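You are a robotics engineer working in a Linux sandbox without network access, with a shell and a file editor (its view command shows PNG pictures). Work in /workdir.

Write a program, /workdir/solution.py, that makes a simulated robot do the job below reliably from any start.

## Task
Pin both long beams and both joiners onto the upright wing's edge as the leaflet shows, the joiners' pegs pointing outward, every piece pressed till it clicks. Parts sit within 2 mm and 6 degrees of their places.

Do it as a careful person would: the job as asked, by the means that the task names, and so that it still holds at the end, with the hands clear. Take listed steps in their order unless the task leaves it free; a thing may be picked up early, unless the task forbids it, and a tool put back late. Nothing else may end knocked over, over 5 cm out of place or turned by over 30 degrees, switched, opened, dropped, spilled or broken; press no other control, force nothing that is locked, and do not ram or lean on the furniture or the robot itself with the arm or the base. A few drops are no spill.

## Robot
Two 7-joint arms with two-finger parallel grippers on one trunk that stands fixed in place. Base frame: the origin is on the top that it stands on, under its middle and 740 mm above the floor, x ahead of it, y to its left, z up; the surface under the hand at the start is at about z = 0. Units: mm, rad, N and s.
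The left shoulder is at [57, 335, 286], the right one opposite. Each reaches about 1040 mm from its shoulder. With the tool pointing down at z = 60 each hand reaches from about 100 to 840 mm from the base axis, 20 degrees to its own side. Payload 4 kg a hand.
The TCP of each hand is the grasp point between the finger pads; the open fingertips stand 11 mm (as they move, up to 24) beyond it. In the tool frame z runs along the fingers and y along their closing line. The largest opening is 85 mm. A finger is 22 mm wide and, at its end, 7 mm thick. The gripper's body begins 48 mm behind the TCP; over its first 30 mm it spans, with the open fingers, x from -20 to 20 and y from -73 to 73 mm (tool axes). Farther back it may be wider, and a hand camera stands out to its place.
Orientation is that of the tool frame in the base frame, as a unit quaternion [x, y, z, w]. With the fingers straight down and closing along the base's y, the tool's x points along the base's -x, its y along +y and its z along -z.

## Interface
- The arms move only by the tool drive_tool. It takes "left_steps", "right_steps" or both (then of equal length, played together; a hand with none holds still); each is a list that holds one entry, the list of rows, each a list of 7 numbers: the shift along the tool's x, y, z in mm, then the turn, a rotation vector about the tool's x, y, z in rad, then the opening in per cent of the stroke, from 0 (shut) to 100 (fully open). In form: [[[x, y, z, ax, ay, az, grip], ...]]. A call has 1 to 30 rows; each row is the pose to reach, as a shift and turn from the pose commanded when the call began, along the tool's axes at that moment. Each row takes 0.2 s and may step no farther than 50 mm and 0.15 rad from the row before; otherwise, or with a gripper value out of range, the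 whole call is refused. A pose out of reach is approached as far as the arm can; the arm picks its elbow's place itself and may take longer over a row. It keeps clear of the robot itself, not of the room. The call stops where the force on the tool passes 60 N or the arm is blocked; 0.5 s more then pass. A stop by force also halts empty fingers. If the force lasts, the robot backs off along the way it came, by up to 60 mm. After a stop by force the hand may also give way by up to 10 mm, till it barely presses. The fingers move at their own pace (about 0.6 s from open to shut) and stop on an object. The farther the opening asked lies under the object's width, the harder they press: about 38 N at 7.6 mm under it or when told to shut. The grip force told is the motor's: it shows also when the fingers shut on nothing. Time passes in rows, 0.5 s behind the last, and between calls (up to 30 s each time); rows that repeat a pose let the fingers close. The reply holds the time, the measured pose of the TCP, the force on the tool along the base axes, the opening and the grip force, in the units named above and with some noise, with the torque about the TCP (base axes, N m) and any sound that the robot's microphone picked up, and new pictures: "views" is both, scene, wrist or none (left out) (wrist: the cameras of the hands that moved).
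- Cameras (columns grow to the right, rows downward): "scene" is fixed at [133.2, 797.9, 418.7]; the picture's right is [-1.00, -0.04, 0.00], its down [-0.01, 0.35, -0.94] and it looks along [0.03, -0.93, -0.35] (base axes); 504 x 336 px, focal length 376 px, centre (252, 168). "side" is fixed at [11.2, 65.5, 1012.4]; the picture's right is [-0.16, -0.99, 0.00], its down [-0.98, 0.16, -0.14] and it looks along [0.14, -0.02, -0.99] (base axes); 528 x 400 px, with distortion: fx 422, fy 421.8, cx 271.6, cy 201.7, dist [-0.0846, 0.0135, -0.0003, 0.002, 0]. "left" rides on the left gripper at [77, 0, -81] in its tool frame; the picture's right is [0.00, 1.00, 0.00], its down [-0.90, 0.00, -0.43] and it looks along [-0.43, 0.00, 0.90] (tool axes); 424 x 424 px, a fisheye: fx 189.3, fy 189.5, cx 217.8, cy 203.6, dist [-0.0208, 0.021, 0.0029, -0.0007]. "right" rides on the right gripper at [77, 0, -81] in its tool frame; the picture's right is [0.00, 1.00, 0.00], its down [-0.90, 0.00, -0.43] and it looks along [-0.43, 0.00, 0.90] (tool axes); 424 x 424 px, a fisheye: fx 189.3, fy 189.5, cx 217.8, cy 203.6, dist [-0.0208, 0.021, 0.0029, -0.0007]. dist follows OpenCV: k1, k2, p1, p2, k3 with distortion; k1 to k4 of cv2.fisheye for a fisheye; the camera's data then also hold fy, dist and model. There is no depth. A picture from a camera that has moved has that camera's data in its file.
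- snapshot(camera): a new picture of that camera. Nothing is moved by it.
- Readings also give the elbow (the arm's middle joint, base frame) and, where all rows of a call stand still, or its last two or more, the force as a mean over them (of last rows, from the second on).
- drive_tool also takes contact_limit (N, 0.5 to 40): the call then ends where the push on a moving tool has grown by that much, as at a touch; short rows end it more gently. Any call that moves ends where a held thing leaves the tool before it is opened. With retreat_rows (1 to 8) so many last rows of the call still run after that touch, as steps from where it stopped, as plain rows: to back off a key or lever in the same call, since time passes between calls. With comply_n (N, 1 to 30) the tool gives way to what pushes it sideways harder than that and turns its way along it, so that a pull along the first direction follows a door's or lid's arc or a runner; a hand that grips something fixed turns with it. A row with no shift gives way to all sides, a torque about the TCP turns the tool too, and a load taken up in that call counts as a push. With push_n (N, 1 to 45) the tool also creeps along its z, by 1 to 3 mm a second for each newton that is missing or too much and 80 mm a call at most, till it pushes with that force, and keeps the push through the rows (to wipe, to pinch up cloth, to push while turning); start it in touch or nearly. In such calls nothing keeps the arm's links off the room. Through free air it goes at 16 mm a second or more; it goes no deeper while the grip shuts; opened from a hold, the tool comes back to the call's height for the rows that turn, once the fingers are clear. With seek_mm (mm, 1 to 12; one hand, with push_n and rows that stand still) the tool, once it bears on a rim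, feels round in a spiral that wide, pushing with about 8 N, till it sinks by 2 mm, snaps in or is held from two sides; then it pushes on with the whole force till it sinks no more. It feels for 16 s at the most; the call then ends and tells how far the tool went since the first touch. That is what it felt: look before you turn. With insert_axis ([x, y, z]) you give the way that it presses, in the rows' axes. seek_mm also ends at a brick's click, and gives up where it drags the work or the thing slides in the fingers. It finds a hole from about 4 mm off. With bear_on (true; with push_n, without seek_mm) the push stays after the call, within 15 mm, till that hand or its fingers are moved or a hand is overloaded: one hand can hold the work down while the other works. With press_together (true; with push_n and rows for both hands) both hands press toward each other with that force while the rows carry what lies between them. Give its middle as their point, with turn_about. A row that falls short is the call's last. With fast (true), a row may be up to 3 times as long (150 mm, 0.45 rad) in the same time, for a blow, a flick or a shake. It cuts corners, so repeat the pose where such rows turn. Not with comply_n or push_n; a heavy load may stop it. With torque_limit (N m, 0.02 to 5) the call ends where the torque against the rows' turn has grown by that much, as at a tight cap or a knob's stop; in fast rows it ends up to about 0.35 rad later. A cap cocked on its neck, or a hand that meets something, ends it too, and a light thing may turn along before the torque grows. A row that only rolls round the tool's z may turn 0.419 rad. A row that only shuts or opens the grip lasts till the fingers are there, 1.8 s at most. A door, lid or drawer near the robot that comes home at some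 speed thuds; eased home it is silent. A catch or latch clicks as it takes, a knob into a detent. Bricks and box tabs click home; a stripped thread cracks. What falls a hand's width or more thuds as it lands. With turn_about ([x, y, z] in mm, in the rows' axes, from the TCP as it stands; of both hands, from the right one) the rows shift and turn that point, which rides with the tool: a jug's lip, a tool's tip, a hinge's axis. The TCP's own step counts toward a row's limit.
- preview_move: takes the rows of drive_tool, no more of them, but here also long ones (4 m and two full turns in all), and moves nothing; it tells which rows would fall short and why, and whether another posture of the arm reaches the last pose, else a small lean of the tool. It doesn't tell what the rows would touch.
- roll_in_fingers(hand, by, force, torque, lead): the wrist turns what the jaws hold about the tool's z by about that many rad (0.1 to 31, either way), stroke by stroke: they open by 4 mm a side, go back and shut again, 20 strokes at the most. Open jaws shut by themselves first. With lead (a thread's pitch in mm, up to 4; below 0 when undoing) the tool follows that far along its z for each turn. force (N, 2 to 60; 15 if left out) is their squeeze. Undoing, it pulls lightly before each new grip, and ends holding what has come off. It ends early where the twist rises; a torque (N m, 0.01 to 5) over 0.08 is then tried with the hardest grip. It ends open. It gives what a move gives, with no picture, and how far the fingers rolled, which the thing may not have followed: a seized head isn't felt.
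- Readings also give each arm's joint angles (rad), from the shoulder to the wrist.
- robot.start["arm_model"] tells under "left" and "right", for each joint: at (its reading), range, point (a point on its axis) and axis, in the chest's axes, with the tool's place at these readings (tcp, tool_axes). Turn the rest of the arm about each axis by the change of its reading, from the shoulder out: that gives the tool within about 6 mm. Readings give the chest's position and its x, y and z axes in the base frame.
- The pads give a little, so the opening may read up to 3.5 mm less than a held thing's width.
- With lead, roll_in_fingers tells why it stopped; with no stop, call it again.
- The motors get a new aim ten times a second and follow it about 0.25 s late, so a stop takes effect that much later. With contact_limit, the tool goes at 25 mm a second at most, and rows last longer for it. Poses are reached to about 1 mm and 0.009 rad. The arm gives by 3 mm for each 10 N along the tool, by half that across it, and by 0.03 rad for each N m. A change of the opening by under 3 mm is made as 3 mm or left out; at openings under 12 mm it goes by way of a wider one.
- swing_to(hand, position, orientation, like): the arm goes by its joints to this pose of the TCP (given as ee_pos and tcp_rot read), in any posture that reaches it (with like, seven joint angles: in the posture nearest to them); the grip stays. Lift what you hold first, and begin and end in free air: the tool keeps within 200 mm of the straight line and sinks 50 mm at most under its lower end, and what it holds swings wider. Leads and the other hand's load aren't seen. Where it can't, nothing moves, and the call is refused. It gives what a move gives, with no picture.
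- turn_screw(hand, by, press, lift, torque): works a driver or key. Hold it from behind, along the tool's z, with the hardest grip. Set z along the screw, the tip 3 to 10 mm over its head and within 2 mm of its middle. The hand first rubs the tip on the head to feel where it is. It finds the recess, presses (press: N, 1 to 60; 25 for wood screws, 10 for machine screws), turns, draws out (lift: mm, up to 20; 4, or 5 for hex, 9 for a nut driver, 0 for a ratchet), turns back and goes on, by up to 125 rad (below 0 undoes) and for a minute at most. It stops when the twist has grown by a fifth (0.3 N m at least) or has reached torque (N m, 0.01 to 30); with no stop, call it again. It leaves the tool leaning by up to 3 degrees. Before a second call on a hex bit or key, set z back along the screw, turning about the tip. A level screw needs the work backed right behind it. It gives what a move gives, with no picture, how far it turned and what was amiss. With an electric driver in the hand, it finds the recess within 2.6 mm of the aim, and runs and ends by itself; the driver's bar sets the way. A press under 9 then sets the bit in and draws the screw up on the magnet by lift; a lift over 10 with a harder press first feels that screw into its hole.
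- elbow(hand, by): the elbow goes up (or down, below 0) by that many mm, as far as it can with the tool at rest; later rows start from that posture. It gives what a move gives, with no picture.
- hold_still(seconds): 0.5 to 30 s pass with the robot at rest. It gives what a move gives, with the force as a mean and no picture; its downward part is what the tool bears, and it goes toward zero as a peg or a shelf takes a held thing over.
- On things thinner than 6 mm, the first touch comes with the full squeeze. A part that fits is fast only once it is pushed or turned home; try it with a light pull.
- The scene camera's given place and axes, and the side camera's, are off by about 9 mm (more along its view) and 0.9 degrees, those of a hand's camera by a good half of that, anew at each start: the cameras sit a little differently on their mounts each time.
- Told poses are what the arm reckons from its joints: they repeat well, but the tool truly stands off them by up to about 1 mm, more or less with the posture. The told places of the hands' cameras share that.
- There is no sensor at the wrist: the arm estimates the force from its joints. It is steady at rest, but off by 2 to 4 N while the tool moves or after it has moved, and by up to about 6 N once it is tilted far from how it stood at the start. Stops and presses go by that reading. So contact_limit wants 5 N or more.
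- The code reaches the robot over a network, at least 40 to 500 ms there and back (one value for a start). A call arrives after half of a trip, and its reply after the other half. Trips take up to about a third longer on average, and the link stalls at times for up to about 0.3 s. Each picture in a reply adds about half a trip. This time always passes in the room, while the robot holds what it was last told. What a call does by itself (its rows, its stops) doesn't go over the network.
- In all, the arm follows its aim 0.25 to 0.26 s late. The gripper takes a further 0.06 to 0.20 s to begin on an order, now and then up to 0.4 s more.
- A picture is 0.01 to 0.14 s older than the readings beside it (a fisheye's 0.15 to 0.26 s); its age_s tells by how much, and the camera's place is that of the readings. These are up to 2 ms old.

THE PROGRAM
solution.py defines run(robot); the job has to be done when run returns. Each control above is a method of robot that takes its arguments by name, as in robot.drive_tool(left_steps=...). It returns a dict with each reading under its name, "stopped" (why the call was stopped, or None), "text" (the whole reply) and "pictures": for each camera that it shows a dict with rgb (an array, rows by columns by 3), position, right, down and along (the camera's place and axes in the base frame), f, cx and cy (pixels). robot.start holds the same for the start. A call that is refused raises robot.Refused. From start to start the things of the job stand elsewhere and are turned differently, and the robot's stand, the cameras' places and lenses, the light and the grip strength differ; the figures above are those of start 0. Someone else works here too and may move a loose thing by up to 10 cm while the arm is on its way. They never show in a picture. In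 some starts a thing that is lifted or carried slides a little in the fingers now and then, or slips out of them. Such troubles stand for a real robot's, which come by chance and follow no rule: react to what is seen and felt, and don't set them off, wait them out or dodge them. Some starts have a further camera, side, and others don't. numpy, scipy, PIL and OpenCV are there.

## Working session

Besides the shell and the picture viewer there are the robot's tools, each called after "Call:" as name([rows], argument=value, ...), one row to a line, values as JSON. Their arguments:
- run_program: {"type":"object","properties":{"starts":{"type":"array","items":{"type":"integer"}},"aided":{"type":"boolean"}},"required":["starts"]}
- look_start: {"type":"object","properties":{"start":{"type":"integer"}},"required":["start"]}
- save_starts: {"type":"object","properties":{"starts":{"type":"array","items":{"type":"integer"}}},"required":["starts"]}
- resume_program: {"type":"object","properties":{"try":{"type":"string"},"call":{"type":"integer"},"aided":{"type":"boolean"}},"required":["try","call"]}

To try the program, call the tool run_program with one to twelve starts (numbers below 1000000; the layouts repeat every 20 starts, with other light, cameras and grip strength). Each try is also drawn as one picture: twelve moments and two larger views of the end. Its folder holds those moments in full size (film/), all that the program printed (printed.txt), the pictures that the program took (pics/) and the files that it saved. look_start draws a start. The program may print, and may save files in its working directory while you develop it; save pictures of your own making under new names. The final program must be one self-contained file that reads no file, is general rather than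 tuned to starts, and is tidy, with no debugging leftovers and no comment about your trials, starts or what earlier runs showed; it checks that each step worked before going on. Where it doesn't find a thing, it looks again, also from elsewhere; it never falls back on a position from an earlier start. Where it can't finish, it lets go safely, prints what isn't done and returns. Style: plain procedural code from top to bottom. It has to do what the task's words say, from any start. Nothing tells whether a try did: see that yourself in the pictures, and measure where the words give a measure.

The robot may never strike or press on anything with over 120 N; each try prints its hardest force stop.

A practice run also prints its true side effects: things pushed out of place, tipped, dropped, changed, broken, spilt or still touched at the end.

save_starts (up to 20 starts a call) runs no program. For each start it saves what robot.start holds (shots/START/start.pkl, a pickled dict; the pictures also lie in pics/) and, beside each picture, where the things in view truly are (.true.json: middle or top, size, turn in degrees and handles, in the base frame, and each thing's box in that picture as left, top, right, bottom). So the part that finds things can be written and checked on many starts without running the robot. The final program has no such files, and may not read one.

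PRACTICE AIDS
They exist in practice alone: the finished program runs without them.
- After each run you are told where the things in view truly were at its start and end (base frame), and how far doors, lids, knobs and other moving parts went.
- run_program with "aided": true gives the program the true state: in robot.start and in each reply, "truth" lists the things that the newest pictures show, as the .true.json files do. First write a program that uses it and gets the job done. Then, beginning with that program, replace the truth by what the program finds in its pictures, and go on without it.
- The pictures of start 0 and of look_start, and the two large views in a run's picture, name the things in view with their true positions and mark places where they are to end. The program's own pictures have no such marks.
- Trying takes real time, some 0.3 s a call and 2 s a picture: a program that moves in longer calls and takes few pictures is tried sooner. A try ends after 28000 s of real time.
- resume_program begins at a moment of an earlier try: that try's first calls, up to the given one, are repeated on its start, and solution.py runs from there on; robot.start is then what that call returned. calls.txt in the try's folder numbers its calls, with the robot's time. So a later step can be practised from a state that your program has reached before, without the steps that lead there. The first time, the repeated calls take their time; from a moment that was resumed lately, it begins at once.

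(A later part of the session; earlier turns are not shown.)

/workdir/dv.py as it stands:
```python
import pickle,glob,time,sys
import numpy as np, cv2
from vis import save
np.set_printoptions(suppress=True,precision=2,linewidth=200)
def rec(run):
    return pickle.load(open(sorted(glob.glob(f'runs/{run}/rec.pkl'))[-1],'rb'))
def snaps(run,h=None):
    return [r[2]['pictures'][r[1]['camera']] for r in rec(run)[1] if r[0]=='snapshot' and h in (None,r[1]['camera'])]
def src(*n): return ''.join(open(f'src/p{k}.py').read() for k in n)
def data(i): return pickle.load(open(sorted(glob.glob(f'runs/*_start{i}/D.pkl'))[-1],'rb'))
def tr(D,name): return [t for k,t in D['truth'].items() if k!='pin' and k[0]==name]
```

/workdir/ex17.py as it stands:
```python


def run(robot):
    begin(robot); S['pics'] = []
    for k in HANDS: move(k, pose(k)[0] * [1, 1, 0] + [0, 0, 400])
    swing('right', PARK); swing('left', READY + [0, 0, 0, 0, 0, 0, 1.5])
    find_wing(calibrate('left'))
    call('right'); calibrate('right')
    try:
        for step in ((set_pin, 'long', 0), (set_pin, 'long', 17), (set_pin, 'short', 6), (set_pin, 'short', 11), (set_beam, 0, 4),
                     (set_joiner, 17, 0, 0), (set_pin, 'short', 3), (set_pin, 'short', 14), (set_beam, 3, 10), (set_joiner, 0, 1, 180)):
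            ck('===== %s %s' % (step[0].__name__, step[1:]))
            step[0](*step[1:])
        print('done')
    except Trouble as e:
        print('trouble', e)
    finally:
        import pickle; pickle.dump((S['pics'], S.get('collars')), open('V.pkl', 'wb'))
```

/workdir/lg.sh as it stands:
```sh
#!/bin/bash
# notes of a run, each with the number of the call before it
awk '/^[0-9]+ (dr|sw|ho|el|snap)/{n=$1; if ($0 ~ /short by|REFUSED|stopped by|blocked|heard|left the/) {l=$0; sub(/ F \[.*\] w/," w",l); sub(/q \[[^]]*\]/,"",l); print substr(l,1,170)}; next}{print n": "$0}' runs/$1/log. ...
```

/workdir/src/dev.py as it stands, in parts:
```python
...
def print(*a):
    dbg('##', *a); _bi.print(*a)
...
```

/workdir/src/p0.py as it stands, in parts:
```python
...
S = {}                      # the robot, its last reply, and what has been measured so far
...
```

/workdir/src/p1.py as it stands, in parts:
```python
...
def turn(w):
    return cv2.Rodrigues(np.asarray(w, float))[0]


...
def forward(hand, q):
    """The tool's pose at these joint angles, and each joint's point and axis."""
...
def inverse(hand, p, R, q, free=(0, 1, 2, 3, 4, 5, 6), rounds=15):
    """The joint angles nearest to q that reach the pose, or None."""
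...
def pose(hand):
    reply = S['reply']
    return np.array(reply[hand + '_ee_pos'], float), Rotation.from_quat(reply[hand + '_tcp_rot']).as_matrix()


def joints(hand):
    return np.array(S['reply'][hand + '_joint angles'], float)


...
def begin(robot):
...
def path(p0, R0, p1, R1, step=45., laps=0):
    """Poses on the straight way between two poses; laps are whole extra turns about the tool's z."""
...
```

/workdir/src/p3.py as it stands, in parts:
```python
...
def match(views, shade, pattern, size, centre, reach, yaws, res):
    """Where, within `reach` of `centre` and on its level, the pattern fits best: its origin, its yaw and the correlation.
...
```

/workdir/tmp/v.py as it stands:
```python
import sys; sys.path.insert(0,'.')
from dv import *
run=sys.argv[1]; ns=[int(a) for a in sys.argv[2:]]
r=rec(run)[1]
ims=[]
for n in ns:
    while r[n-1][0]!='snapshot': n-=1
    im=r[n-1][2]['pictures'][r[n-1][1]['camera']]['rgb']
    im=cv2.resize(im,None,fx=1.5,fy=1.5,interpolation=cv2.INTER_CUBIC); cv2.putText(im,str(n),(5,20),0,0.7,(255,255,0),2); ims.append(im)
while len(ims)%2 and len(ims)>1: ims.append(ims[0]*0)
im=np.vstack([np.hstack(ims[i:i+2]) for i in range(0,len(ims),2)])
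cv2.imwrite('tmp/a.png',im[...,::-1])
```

```bash
cd /workdir && awk '$1>=140 && $1<=150' runs/032_start9/log.txt | cut -c1-420; python - <<'E'
import sys; sys.path.insert(0,'.')
from dv import *
st,r=rec('032_start9')
for n in range(139,151):
    if r[n-1][0]!='snapshot': print(n,r[n-1][2]['right_elbow'])
E
grep -l "leant" runs/0[23]*/log.txt; python tmp/v.py 032_start7 910 913 916 919
```

```text
140 drR 259 18 [133.9, 207.7, 49.5] F [-1.0, 0.3, 1.0] w 12.8 q [0.7, 0.9, -0.8, 2.0, 2.2, 0.3, 0.9]  
141 drR 261 7 [128.7, 256.0, 47.0] F [-3.1, 0.4, 0.5] w 12.8 q [0.7, 1.1, -0.8, 2.0, 2.8, 0.4, 1.3]  
142 hoR 263 0 [129.2, 256.5, 47.3] F [-3.2, 0.4, 0.6] w 12.8 q [0.7, 1.1, -0.8, 2.0, 2.8, 0.4, 1.3]  
143 snap right
144 drR 268 18 [119.2, 251.4, 47.6] F [-1.7, 1.4, 1.0] w 12.8 q [0.5, 1.5, -1.4, 2.0, 2.1, 0.8, -0.1]  
145 drR 272 18 [108.3, 246.7, 46.9] F [-1.9, 1.7, 1.6] w 12.8 q [0.5, 1.9, -1.8, 1.9, 2.0, 1.1, -2.1]  
146 drR 275 10 [107.7, 244.9, 51.6] F [-1.7, 0.8, 1.0] w 12.8 q [0.6, 2.1, -2.2, 1.9, 2.0, 1.5, -3.1]  the right upper arm leant on something, up to 41 N|stops so far: 1|stopped in row 10 (right hand): the arm was blocked (upper arm on something outside); the commanded pose is now the measured one
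147 drR 280 18 [114.1, 248.0, 49.6] F [-2.2, 0.7, 1.5] w 12.8 q [0.4, 1.7, -1.6, 1.9, 2.0, 0.9, -1.0]  the right upper arm leant on something, up to 7 N|stops so far: 1
148 drR 284 18 [120.1, 251.6, 47.5] F [-1.9, 2.4, 2.1] w 12.8 q [0.5, 1.3, -1.1, 2.0, 2.3, 0.4, 0.8]  stops so far: 1
149 drR 287 10 [123.0, 253.0, 46.8] F [-1.5, 1.7, 1.0] w 12.8 q [0.6, 1.1, -0.9, 2.0, 2.7, 0.3, 1.4]  stops so far: 1
150 hoR 289 0 [122.9, 253.1, 46.8] F [-1.5, 1.8, 1.0] w 12.8 q [0.6, 1.1, -0.9, 2.0, 2.7, 0.3, 1.4]  stops so far: 1
140 [305.1, -112.0, 549.8]
141 [347.1, -101.0, 492.0]
142 [347.1, -101.0, 492.0]
144 [439.9, -151.1, 311.0]
145 [420.9, -156.1, 158.1]
146 [362.1, -136.1, 65.1]
147 [443.0, -161.1, 240.9]
148 [408.9, -134.0, 417.2]
149 [361.0, -111.1, 482.2]
150 [361.0, -111.1, 482.2]
runs/022_start2/log.txt
runs/032_start4/log.txt
runs/032_start9/log.txt
```

View /workdir/tmp/a.png

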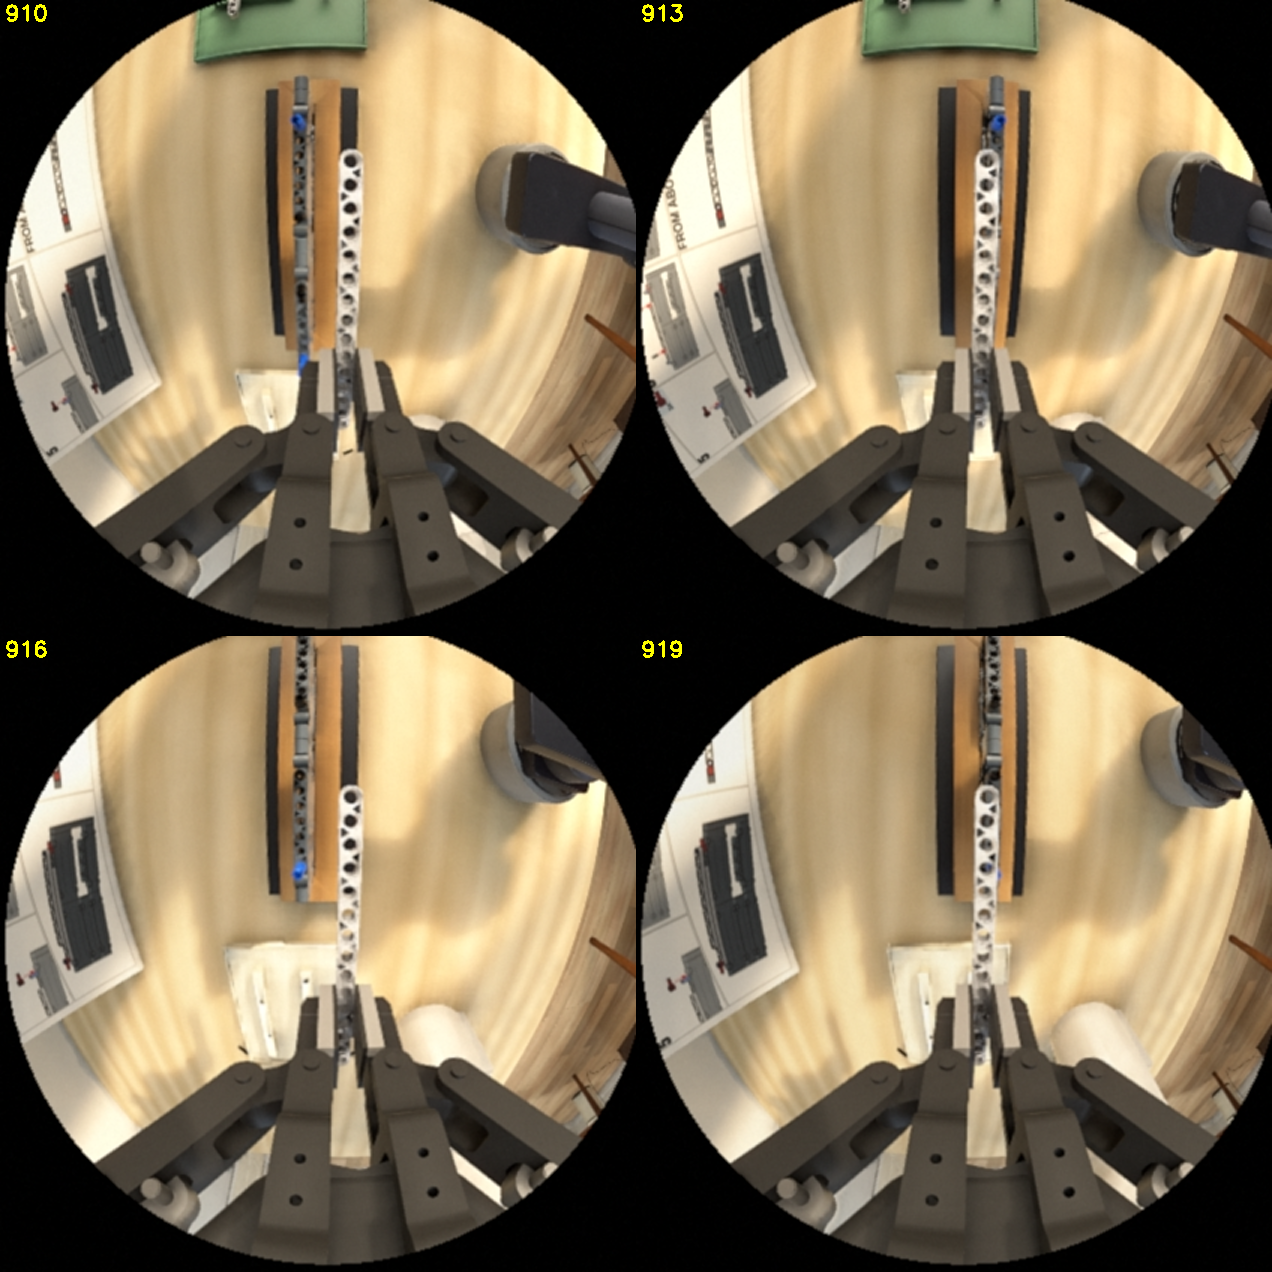

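```bash
cd /workdir && grep -B3 -A1 "leant" runs/032_start4/log.txt | cut -c1-250 | head -20; cat > tmp/elb.py <<'E'
import sys,glob; sys.path.insert(0,'.')
from dv import *
for f in sorted(glob.glob('runs/03[12]_start*')):
    st,r=rec(f[5:]); o=[]
    for h in ('left','right'):
        z=np.array([x[2][h+'_elbow'][2] if isinstance(x[2],dict) and h+'_elbow' in x[2] else 999 for x in r])
        q2=np.array([x[2][h+'_joint angles'][2] if isinstance(x[2],dict) and h+'_elbow' in x[2] else 0 for x in r])
        o.append('%s min z %.0f at %d, n<350: %d, max|q3| %.1f'%(h,z.min(),z.argmin()+1,(z<350).sum(),abs(q2).max()))
    print(f[5:],o)
print(np.array(st['arm_model']['right']['range']))
E
python tmp/elb.py
```

```text
collar -0.071 52.0
231 drR 376 18 [95.6, 218.5, 44.5] F [1.6, 1.9, -3.6] w 12.3 q [0.5, 1.8, -1.7, 2.1, 2.1, 1.1, 0.1]  
232 drR 380 18 [86.3, 213.7, 44.4] F [0.3, 2.0, -2.5] w 12.3 q [0.5, 1.9, -1.8, 2.0, 2.0, 1.1, -2.1]  
233 drR 383 10 [85.7, 214.2, 51.1] F [1.3, 1.9, -2.0] w 12.3 q [0.6, 2.1, -2.1, 2.0, 2.0, 1.5, -3.1]  the right upper arm leant on something, up to 33 N|stops so far: 1|stopped in row 10 (right hand): the arm was blocked (upper arm on something outsi
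234 drR 387 18 [90.4, 216.2, 47.7] F [-0.3, 2.6, -1.6] w 12.3 q [0.4, 1.7, -1.6, 2.0, 2.0, 0.9, -1.0]  the right upper arm leant on something, up to 6 N|stops so far: 1
235 drR 391 18 [95.8, 219.9, 45.8] F [0.3, 3.1, -2.8] w 12.3 q [0.5, 1.3, -1.1, 2.1, 2.3, 0.4, 0.8]  stops so far: 1
031_start0 ['left min z 464 at 521, n<350: 0, max|q3| 1.4', 'right min z 396 at 94, n<350: 0, max|q3| 1.1']
031_start1 ['left min z 588 at 140, n<350: 0, max|q3| 1.4', 'right min z 450 at 147, n<350: 0, max|q3| 2.1']
031_start3 ['left min z 415 at 567, n<350: 0, max|q3| 1.2', 'right min z 379 at 659, n<350: 0, max|q3| 1.2']
031_start4 ['left min z 530 at 761, n<350: 0, max|q3| 1.1', 'right min z 385 at 1081, n<350: 0, max|q3| 1.2']
032_start1 ['left min z 461 at 637, n<350: 0, max|q3| 1.4', 'right min z 414 at 375, n<350: 0, max|q3| 1.3']
032_start3 ['left min z 412 at 611, n<350: 0, max|q3| 1.2', 'right min z 410 at 295, n<350: 0, max|q3| 1.2']
032_start4 ['left min z 518 at 552, n<350: 0, max|q3| 2.1', 'right min z 69 at 233, n<350: 11, max|q3| 2.5']
032_start5 ['left min z 392 at 781, n<350: 0, max|q3| 1.7', 'right min z 407 at 736, n<350: 0, max|q3| 1.3']
032_start6 ['left min z 483 at 746, n<350: 0, max|q3| 1.8', 'right min z 79 at 199, n<350: 31, max|q3| 2.0']
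032_start7 ['left min z 509 at 902, n<350: 0, max|q3| 2.3', 'right min z 399 at 673, n<350: 0, max|q3| 1.2']
032_start8 ['left min z 481 at 586, n<350: 0, max|q3| 1.8', 'right min z 218 at 484, n<350: 26, max|q3| 1.7']
032_start9 ['left min z 587 at 173, n<350: 0, max|q3| 1.1', 'right min z 65 at 146, n<350: 4, max|q3| 2.2']
[[-3.05  3.05]
 [-2.2   2.2 ]
 [-3.05  3.05]
 [ 0.03  2.53]
 [-3.05  3.05]
 [-2.04  2.04]
 [-3.05  3.05]]
```

```bash
cd /workdir && cat > tmp/elb2.py <<'E'
import sys,glob; sys.path.insert(0,'.')
from dv import *
exec(src(0,1))
E_=[]
for f in ['032_start9','032_start6','032_start8','032_start4']:
    st,r=rec(f)
    class R_: start=st
    begin(R_); last=st
    for n,(name,kw,rep) in enumerate(r):
        if name=='snapshot' or isinstance(rep,str): continue
        if name=='drive_tool':
            h='left' if 'left_steps' in kw else 'right'; rows=np.array(kw[h+'_steps'][0])
            if len(rows)>9 and 'contact_limit' not in kw and 'short' not in rep['text'] and not rep['stopped']:
                S['reply']=last; p0,R0=pose(h); q=joints(h); 
                for row in rows:
                    q=inverse(h,p0+R0@row[:3],R0@turn(row[3:6]),q)
                    if q is None: break
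                if q is not None:
                    z=forward(h,q)[2][3][2]; z1=rep[h+'_elbow'][2]; z0=last[h+'_elbow'][2]
                    E_.append((z-z1,np.abs(q-rep[h+'_joint angles']).max()))
                    if z1<380 or abs(z-z1)>70: print(f,n+1,h,len(rows),'from %.0f pred %.0f true %.0f'%(z0,z,z1),q.round(1),np.round(rep[h+'_joint angles'],1))
        last=rep
E_=np.array(E_); print(len(E_),np.percentile(np.abs(E_),[50,90,99],axis=0))
E
python tmp/elb2.py
```

```text
032_start9 144 right 18 from 492 pred 313 true 311 [ 0.5  1.5 -1.4  2.   2.1  0.8 -0.1] [ 0.5  1.5 -1.4  2.   2.1  0.8 -0.1]
032_start9 145 right 18 from 311 pred 150 true 158 [ 0.5  1.9 -1.8  1.9  2.   1.2 -2.1] [ 0.5  1.9 -1.8  1.9  2.   1.1 -2.1]
032_start9 147 right 18 from 65 pred 163 true 241 [ 0.5  1.9 -1.8  1.9  2.   1.1 -0.9] [ 0.4  1.7 -1.6  1.9  2.   0.9 -1. ]
032_start6 197 right 18 from 408 pred 213 true 213 [ 0.5  1.8 -1.6  2.   2.   1.   0.2] [ 0.5  1.8 -1.6  2.   2.   1.   0.2]
032_start6 198 right 18 from 213 pred 98 true 169 [ 0.5  2.  -2.   2.   1.9  1.3 -1.9] [ 0.5  1.9 -1.7  2.   1.9  1.1 -2. ]
032_start6 199 right 10 from 169 pred 129 true 79 [ 0.5  2.  -1.9  1.9  1.8  1.2 -3.1] [ 0.6  2.1 -2.   1.9  1.9  1.4 -3.1]
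032_start6 202 right 18 from 80 pred 237 true 261 [ 0.7  1.7 -1.9  1.8  1.7  1.5 -0.8] [ 0.6  1.6 -1.8  1.8  1.6  1.4 -0.8]
032_start6 203 right 16 from 261 pred 311 true 313 [ 0.8  1.5 -1.7  1.6  1.5  1.7  1.1] [ 0.8  1.5 -1.7  1.6  1.5  1.7  1.1]
032_start6 211 right 19 from 315 pred 123 true 154 [ 0.4  2.  -2.   1.7  1.8  1.1 -0.5] [ 0.3  1.9 -1.9  1.7  1.8  1.  -0.6]
032_start8 447 right 13 from 505 pred 332 true 333 [ 0.8  1.5 -1.1  0.5  0.4  1.4  1.6] [ 0.8  1.5 -1.   0.5  0.3  1.4  1.6]
032_start8 484 right 11 from 392 pred 223 true 218 [ 0.3  1.7 -1.7  1.7 -1.5 -0.8  2.5] [ 0.3  1.7 -1.7  1.7 -1.5 -0.8  2.6]
032_start4 231 right 18 from 393 pred 180 true 181 [ 0.5  1.8 -1.7  2.1  2.1  1.1  0.2] [ 0.5  1.8 -1.7  2.1  2.1  1.1  0.1]
032_start4 232 right 18 from 181 pred 59 true 156 [ 0.6  2.2 -2.1  2.   2.1  1.5 -2. ] [ 0.5  1.9 -1.8  2.   2.   1.1 -2.1]
032_start4 234 right 18 from 69 pred 160 true 239 [ 0.5  1.9 -1.8  2.   2.   1.2 -0.9] [ 0.4  1.7 -1.6  2.   2.   0.9 -1. ]
032_start4 1061 right 11 from 408 pred 379 true 379 [ 1.4  1.3  0.6  0.4 -0.6  1.5 -2.5] [ 1.4  1.3  0.6  0.4 -0.6  1.5 -2.5]
032_start4 1464 right 16 from 455 pred 311 true 334 [ 0.1  1.5 -1.8  2.3  1.4  1.7  2. ] [ 0.1  1.5 -1.8  2.3  1.3  1.7  2. ]
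179 [[ 0.75  0.01]
 [ 7.26  0.07]
 [78.35  0.35]]
```

```bash
cd /workdir && for s in 1 3 4 5 6 7 8; do echo == $s; ./lg.sh 032_start$s | python -c "
import sys,re
import numpy as np
prev=None;out=[]
for l in sys.stdin:
    m=re.match(r'(\d+): held (\w) (.*?) \[(.*)\] (\S+) (\S+)',l)
    if m:
        d=np.array(m[4].split(),float); key=(m[2],m[3])
        if prev and prev[0]==key and int(m[1])-prev[2]<25:
            if np.linalg.norm(d-prev[1])>1.9: print(' slide',m[1],key,prev[1],d,m[6])
        elif 'pin' not in m[3] or m[2]=='r': out.append('%s%s%s'%(m[3][:1] if 'pin' in m[3] else m[3][-4:],d.round().astype(int).tolist(),'' if 'pin' in m[3] else ' t'+m[6]))
        prev=key,d,int(m[1])
    if 'left the' in l or 'thud' in l: print(' ',l[:130].strip())
print(' ',' '.join(out).replace(', ',','))
"; done; ./lg.sh 032_start1 | sed -n '/set_pin (.short.,11/,/set_joiner (17/p' | grep -v "held\|grip risk\|width" | cut -c1-120
```

```text
== 1
 slide 255 ('l', 'long pin') [ 0.4  0.2 24.2] [ 2.1 -0.3 24.9] 0
  l[12,0,16] l[10,0,19] s[8,0,21] s[10,0,22] beam[25,0,23] t0 iner[4,0,23] t1 s[8,1,20] s[9,1,20] beam[0,0,22] t1 iner[4,0,22] t1
== 3
  l[10,0,21] l[11,0,19] s[9,0,20] s[9,0,21] beam[24,0,22] t1 iner[5,0,22] t1 s[9,0,21] s[10,0,20] beam[0,0,22] t1 iner[4,0,22] t1
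== 4
  l[11,0,20] l[9,0,19] s[9,1,20] s[8,0,20] beam[24,0,22] t0 iner[6,0,22] t2 s[9,0,20]
== 5
 slide 632 ('l', 'short pin') [ 0.9  0.9 27. ] [ 2.2 -0.4 26.5] 179
  l[11,0,20] l[10,-1,20] s[9,0,20] s[10,0,19] beam[24,0,22] t0 iner[5,0,22] t0 s[10,0,19] s[10,0,19] beam[0,-1,21] t0 iner[5,0,21] t0
== 6
  l[11,0,20] l[11,0,19] s[10,1,19] s[11,1,21] beam[24,0,22] t0 iner[5,0,22] t1 s[10,0,19] s[10,0,20] beam[0,0,22] t1 iner[6,0,22] t1
== 7
  88 drR 161 6 [263,321.9,61.4] w 0 q stopped in row 6 (right hand): the held thing left the tool; the commanded pose is now the mea
  605 drL 1017 21 [234.7,151.1,165.7] w 0 heard: thud|stopped in row 5 (left hand): the held thing left the tool; the commanded pose
  l[11,0,20] l[10,0,17] s[10,-1,20] s[9,0,20] s[10,0,20] beam[25,0,24] t2
== 8
  l[12,1,21] l[10,0,20] s[10,0,20] s[9,1,19] beam[24,0,21] t0 iner[5,0,22] t1 s[9,0,20] s[10,0,19] beam[0,0,22] t0 iner[5,0,22] t0
350: CK ===== set_pin ('short',11) 350
357: tray (array([223.09995619,235.32000549,19. ]),(-90)) 0.8426633
370: pin short [232.8 171.6 7.5] [0.92 0.36 0.12] 0.96 [([233,172,8],-130,84)]
375: touch True [-0.1 0.2 -0.5]
394: pin short [ 338.3 -135.4 2.2] [-0.98 0.13 -0.17] 0.95 [([338,-136,3],159,84)]
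399: touch True [ 0.3 -0.3 -0.4]
417: pin short [ 369. -225.7 2.8] [-0.97 0.21 -0.08] 0.95 [([369,-226,3],-125,84)]
422: touch True [ 0.3 -0. -0.4]
440: pin short [ 383.6 -286.3 2. ] [-0.98 0.18 0.02] 0.95 [([383,-287,3],100,84)]
445: touch True [ 0.3 0.4 -0.4]
463: pin short [ 395.5 -351.5 2. ] [-0.72 0.69 0.03] 0.93 [([395,-352,3],91,84)]
468: touch True [ 0. 0.2 -0.3]
486: pin short [ 396.4 -410.7 2.7] [-0.73 0.68 0.02] 0.93 [([396,-411,3],69,84)]
491: touch True [-0. 0.7 -0.3]
504: meet True [-0.5 0. 2.9]
506: both 4.9 5.9
515: in hand [-0.1 1.4] 0.79 [ 9. -0.4] 0 0.97 4.9
519 swing_to REFUSED it found no way there; nothing moved
528: edge [ 0.1 -0.2 0. ] [199.3 -5.8 102. ] -90.2 0.71
534: down (0,0) True 1.1 [0.4 0.2 1.1] [ 0.1 -2.1 1.3] 4.3
542 drL 902 2 [200,-25.9,127] w 4.3 q heard: snap
542: pushed -5.3 [ 0.8 -0.5 -0.3] [ 2.1 -0.3 13.2] 4.3
545: CK ===== set_beam (0,4) 545
548: rough [ 264.4 -274.7 20. ] -97.5 0.75
551: beam [ 264.2 -274.5 20. ] -96.9 0.78 [(B[266,-275,16],-97,0)]
572: edge [0. 0.2 0. ] [199.3 -5.5 102. ] -90.2 0.62
572: in hand [ 23.6 -0.3 -21.8] 0 0.46 [array([24. ,0. ,22.6])]
572: in hand [ 24.8 0. -13.8] 0 0.33 [array([24. ,0. ,22.6])]
572: in hand [ 24.2 -0.2 -17.8] 0 0.5 [array([24. ,0. ,22.6])]
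576: down (0,0) True 15.7 [ 0.3 -0.2 15.7] [ 1.6 -0.1 0.1] 7.3
580: down (0.9,0) True 15.8 [-0.2 -0.5 15.8] [1.2 0. 1.3] 7.3
584: down (-0.9,0) True 15.8 [ 0.4 0.6 15.8] [ 0.2 -2.2 3.1] 7.3
588: down (0,0.8) True 15.8 [-1.2 0.1 15.8] [ 2.5 -2.1 0.9] 7.3
592: down (0,-0.8) True 15 [ 1.2 0.1 15. ] [ 2.7 -2. -0.8] 7.3
596: down (1.8,0) True 9.2 [-0.5 -1.7 9.2] [ 3. -0.7 1.1] 7.3
600: down (-1.8,0) True 15 [ 0.7 1.9 15. ] [ 2.6 -2.3 0.8] 7.3
604: down (0.9,0.8) True 14.5 [-1. -1. 14.5] [ 0.7 -2.4 0.2] 7.3
608: down (-0.9,-0.8) True 14.8 [ 0.5 0.8 14.8] [ 1.9 -1.7 -0.2] 7.3
612: down (0.9,-0.8) True 2 [ 0.6 -0.6 2. ] [ 0.1 -1.1 2.4] 7.3
623 drL 1013 2 [200.4,30.1,128] w 7.3 q heard: snap
623: pushed -6.8 [ 1. -0.5 0.2] [-1.3 2.5 20.6] 7.3
626: CK ===== set_joiner (17,0,0) 626
```

```bash
cd /workdir && ls && wc -l src/*.py ex17.py && cat src/p0.py src/p1.py
```

```text
dv.py
ex1.py
ex10.py
ex11.py
ex12.py
ex13.py
ex14.py
ex15.py
ex16.py
ex17.py
ex2.py
ex3.py
ex4.py
ex5.py
ex6.py
ex7.py
ex8.py
ex9.py
exl.py
kin.py
lg.sh
lib0.py
lib1.py
mkck.py
pics
runs
shots
solution.py
src
start0
t1.py
t2.py
t3.py
t4.py
t5.py
t6.py
tmp
vis.py
   49 src/dev.py
   27 src/p0.py
  241 src/p1.py
  132 src/p2.py
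  235 src/p3.py
  110 src/p4.py
  270 src/p5.py
   71 src/p6.py
  189 src/p7.py
   18 ex17.py
 1342 total
"""Pins two beams and two joiners onto the upright wing's edge.

The right hand gathers the pins and passes each to the left hand, which holds it along its fingers.
The left hand sets all the parts. Everything is measured with the two hand cameras.
"""
from itertools import islice

import cv2
import numpy as np
from scipy.optimize import least_squares
from scipy.spatial.transform import Rotation
from scipy.special import expit

UP = np.array([0., 0., 1.])
TIP = 24.3                  # the nearly shut fingertips stand this far beyond the TCP
HANDS = ('left', 'right')
PARK = np.array([-0.8, 0.1, 0., 1.6, 0., 1.44, 0.])     # joint angles of an arm that waits
READY = np.array([0.7, 0.2, 0., 1.6, 0., 1.34, 0.])     # and of one that is about to work
NO_LOAD = np.zeros((0, 3))

S = {}                      # the robot, its last reply, and what has been measured so far


class Trouble(Exception):
    """A step cannot be done."""


# ---------------------------------------------------------------- geometry and arm model

def unit(v):
    v = np.asarray(v, float)
    return v / np.linalg.norm(v)


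def heading(degrees):
    return np.array([np.cos(np.radians(degrees)), np.sin(np.radians(degrees)), 0.])


def azimuth(v):
    return np.degrees(np.arctan2(v[1], v[0]))


def turn(w):
    return cv2.Rodrigues(np.asarray(w, float))[0]


def rotvec(R):
    return Rotation.from_matrix(R).as_rotvec()


def frame(z, x):
    z = unit(z)
    x = unit(x - z * (np.asarray(x) @ z))
    return np.column_stack([x, np.cross(z, x), z])


def facing(side, pitch=0., roll=0.):
    """The tool pointing down, its camera toward the azimuth `side`. A positive pitch raises the camera."""
    return frame(-UP, heading(side)) @ turn([0, np.radians(pitch), 0]) @ turn([np.radians(roll), 0, 0])


def arm_model(start, hand):
    m = start['arm_model'][hand]
    C, c = np.array(start['chest axes']).T, np.array(start['chest position'])
    return dict(at=np.array(m['at']), limit=np.array(m['range']), point=np.array(m['point']) @ C.T + c,
                axis=np.array([unit(C @ a) for a in m['axis']]), tcp=C @ m['tcp'] + c,
                R=Rotation.from_matrix(C @ np.array(m['tool_axes']).T).as_matrix())


def forward(hand, q):
    """The tool's pose at these joint angles, and each joint's point and axis."""
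    arm = S['arm'][hand]
    R, t, points, axes = np.eye(3), np.zeros(3), [], []
    for point, axis, angle in zip(arm['point'], arm['axis'], q - arm['at']):
        points.append(R @ point + t)
        axes.append(R @ axis)
        R = R @ turn(axis * angle)
        t = points[-1] - R @ point
    return R @ arm['tcp'] + t, R @ arm['R'], np.array(points), np.array(axes)


def inverse(hand, p, R, q, free=(0, 1, 2, 3, 4, 5, 6), rounds=15):
    """The joint angles nearest to q that reach the pose, or None."""
    q, free = np.array(q, float), list(free)
    for _ in range(rounds):
        P, Q, points, axes = forward(hand, q)
        e = np.r_[(p - P) / 300, cv2.Rodrigues(R @ Q.T)[0].ravel()]
        if e @ e < 1e-6:
            return q
        J = np.vstack([np.cross(axes, P - points).T / 300, axes.T])[:, free]
        step = J.T @ np.linalg.solve(J @ J.T + (1e-4 + 0.02 * e @ e) * np.eye(6), e)
        q[free] += step * min(1, 0.6 / np.abs(step).max())
    return None


def room(hand, q):
    """How far the joints are from their stops, and the wrist from lying straight."""
    limit = S['arm'][hand]['limit']
    return min((q - limit[:, 0]).min(), (limit[:, 1] - q).min(), abs(q[5]) - 0.3)


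def posture(hand, p, R):
    """The joint angles that reach the pose with the elbow on top, or None."""
    shoulder = S['arm'][hand]['point'][1]
    wrist = p - 309 * R[:, 2] - shoulder
    if not 250 < np.linalg.norm(wrist) < 722:
        return None
    side = np.sign(shoulder[1])
    q = np.array([side * -np.arctan2(wrist[1], wrist[0]), 0.5, 0, 1.5, 0, 1.1, 0])
    T = forward(hand, q)[1].T @ R
    q[6] = np.arctan2(T[1, 0], T[0, 0]) * np.sign(S['arm'][hand]['axis'][6] @ S['arm'][hand]['R'][:, 2])
    q = inverse(hand, p, R, q, free=(0, 1, 3, 4, 5, 6), rounds=30)
    if q is None:
        return None
    q = (q + np.pi) % (2 * np.pi) - np.pi
    return q if room(hand, q) > 0.04 and q[5] > 0 else None


# ---------------------------------------------------------------- moving

def pose(hand):
    reply = S['reply']
    return np.array(reply[hand + '_ee_pos'], float), Rotation.from_quat(reply[hand + '_tcp_rot']).as_matrix()


def joints(hand):
    return np.array(S['reply'][hand + '_joint angles'], float)


def width(hand):
    return S['reply'][hand + '_gripper_width']


def holds(hand):
    return S['grip'][hand] == 0 and width(hand) > 1.2


def force(hand):
    return np.array(S['reply'][hand + '_wrist_force'], float)


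def note(reply):
    """Keeps the robot's newest reply, and counts the clicks that it heard."""
    S['reply'] = reply
    S['clicks'] += sum(line.count('snap') for line in reply['text'].split('\n') if line.startswith('heard'))


def begin(robot):
    S.clear()
    S.update(robot=robot, reply=robot.start, arm={h: arm_model(robot.start, h) for h in HANDS})
    S['aim'] = {h: pose(h) for h in HANDS}
    S['grip'] = {h: min(100., width(h) / 0.85) for h in HANDS}
    S['mount'] = {h: np.zeros(6) for h in HANDS}
    S['load'] = {h: NO_LOAD for h in HANDS}
    S.update(eye={}, place={}, loose=[], seen=[], clicks=0, bumps=0, pins=[], beams=[])


def path(p0, R0, p1, R1, step=45., laps=0):
    """Poses on the straight way between two poses; laps are whole extra turns about the tool's z."""
    lean = np.cross(R0[:, 2], R1[:, 2])
    lean *= np.arctan2(np.linalg.norm(lean), R0[:, 2] @ R1[:, 2]) / (np.linalg.norm(lean) + 1e-12)
    T = (turn(lean) @ R0).T @ R1
    twist = np.arctan2(T[1, 0], T[0, 0]) + 2 * np.pi * laps
    n = int(np.ceil(max(1, np.linalg.norm(p1 - p0) / step, np.hypot(np.linalg.norm(lean), twist) / 0.135)))
    return [(p0 + (p1 - p0) * t, turn(lean * t) @ R0 @ turn(UP * twist * t)) for t in np.arange(1, n + 1) / n]


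def drive(hand, poses, opening=None, rest=1, **options):
    """Plays these poses with the fingers set to `opening` mm. Tells whether nothing stopped the hand."""
    if opening is not None:
        S['grip'][hand] = min(100., opening / 0.85)
    poses = poses + poses[-1:] * rest
    while poses:
        count = len(poses) if len(poses) <= 22 else 18
        part, poses = poses[:count], poses[count:]
        p0, R0 = S['aim'][hand]
        rows = [np.r_[R0.T @ (p - p0), rotvec(R0.T @ R), S['grip'][hand]].tolist() for p, R in part]
        note(S['robot'].drive_tool(**{hand + '_steps': [rows]}, **options))
        S['aim'][hand] = part[-1]
        S['bumps'] += any(word in (S['reply']['stopped'] or '') for word in ('passed its limit', 'blocked'))
        if S['bumps'] > 2:
            S['aim'][hand], S['bumps'] = pose(hand), 0
            raise Trouble('the %s arm keeps meeting something' % hand)
        if S['reply']['stopped'] or 'short' in S['reply']['text']:
            S['aim'][hand] = pose(hand)
            return False
    return True


def retake_aim(hand):
    """In free air the tool stands where it was sent: corrects the reckoning of the commanded pose."""
    (p0, R0), (p, R) = S['aim'][hand], pose(hand)
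    share = 1. if np.linalg.norm(p - p0) > 1.5 else 0.25
    S['aim'][hand] = p0 + share * (p - p0), turn(share * rotvec(R @ R0.T)) @ R0


def move(hand, p=None, R=None, opening=None, step=45., rest=1, **options):
    """A straight move."""
    p0, R0 = S['aim'][hand]
    p, R = p0 if p is None else np.asarray(p, float), R0 if R is None else R
    return drive(hand, path(p0, R0, p, R, step), opening, rest, **options)


def shift(hand, by, **options):
    return move(hand, S['aim'][hand][0] + by, **options)


def set_fingers(hand, opening):
    return move(hand, opening=opening, rest=3)


def swing(hand, q, splits=2):
    """Goes to these joint angles, in parts if the robot finds no way at once."""
    p, R = forward(hand, q)[:2]
    try:
        note(S['robot'].swing_to(hand=hand, position=p.tolist(), like=q.tolist(),
                                 orientation=Rotation.from_matrix(R).as_quat().tolist()))
    except S['robot'].Refused:
        return splits > 0 and swing(hand, (joints(hand) + q) / 2, splits - 1) and swing(hand, q, splits - 1)
    S['aim'][hand] = pose(hand)
    return not S['reply']['stopped']


def least_room(hand, poses):
    """The least room that the joints keep while the tool follows these poses."""
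    q, least = joints(hand), np.inf
    for p, R in poses:
        q = inverse(hand, p, R, q)
        if q is None:
            return -9.
        least = min(least, room(hand, q))
    return least


def way(hand, p0, R0, p, R):
    """The poses of a straight move, with the wrist turning the way that its joint allows."""
    ways = []
    for laps in (0, 1, -1):
        poses = path(p0, R0, p, R, 35., laps)
        ways.append((least_room(hand, poses) - 0.001 * abs(laps), poses))
        if ways[-1][0] > 0.08:
            break
    return max(ways, key=lambda way: way[0])[1]


def travel(hand, p, R, opening=None):
    """Goes straight through free air. Tells whether it arrived."""
    p = np.asarray(p, float)
    for attempt in range(3):
        arrived = drive(hand, way(hand, *S['aim'][hand], p, R), opening)
        retake_aim(hand)
        here, there = pose(hand)
        if np.linalg.norm(here - p) < 1.5 and np.linalg.norm(rotvec(there @ R.T)) < 0.02:
            return True
        if S['reply']['stopped']:
            break
        if not arrived and here[2] > 150:
            level_elbow(hand, 0.)
    return False


def level_elbow(hand, beyond=0.5):
    """Brings an elbow that has drifted aside back on top. Only for a hand well up in free air."""
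    q = posture(hand, *S['aim'][hand])
    if q is not None and np.abs(q - joints(hand)).max() > beyond:
        swing(hand, q, 0)
```

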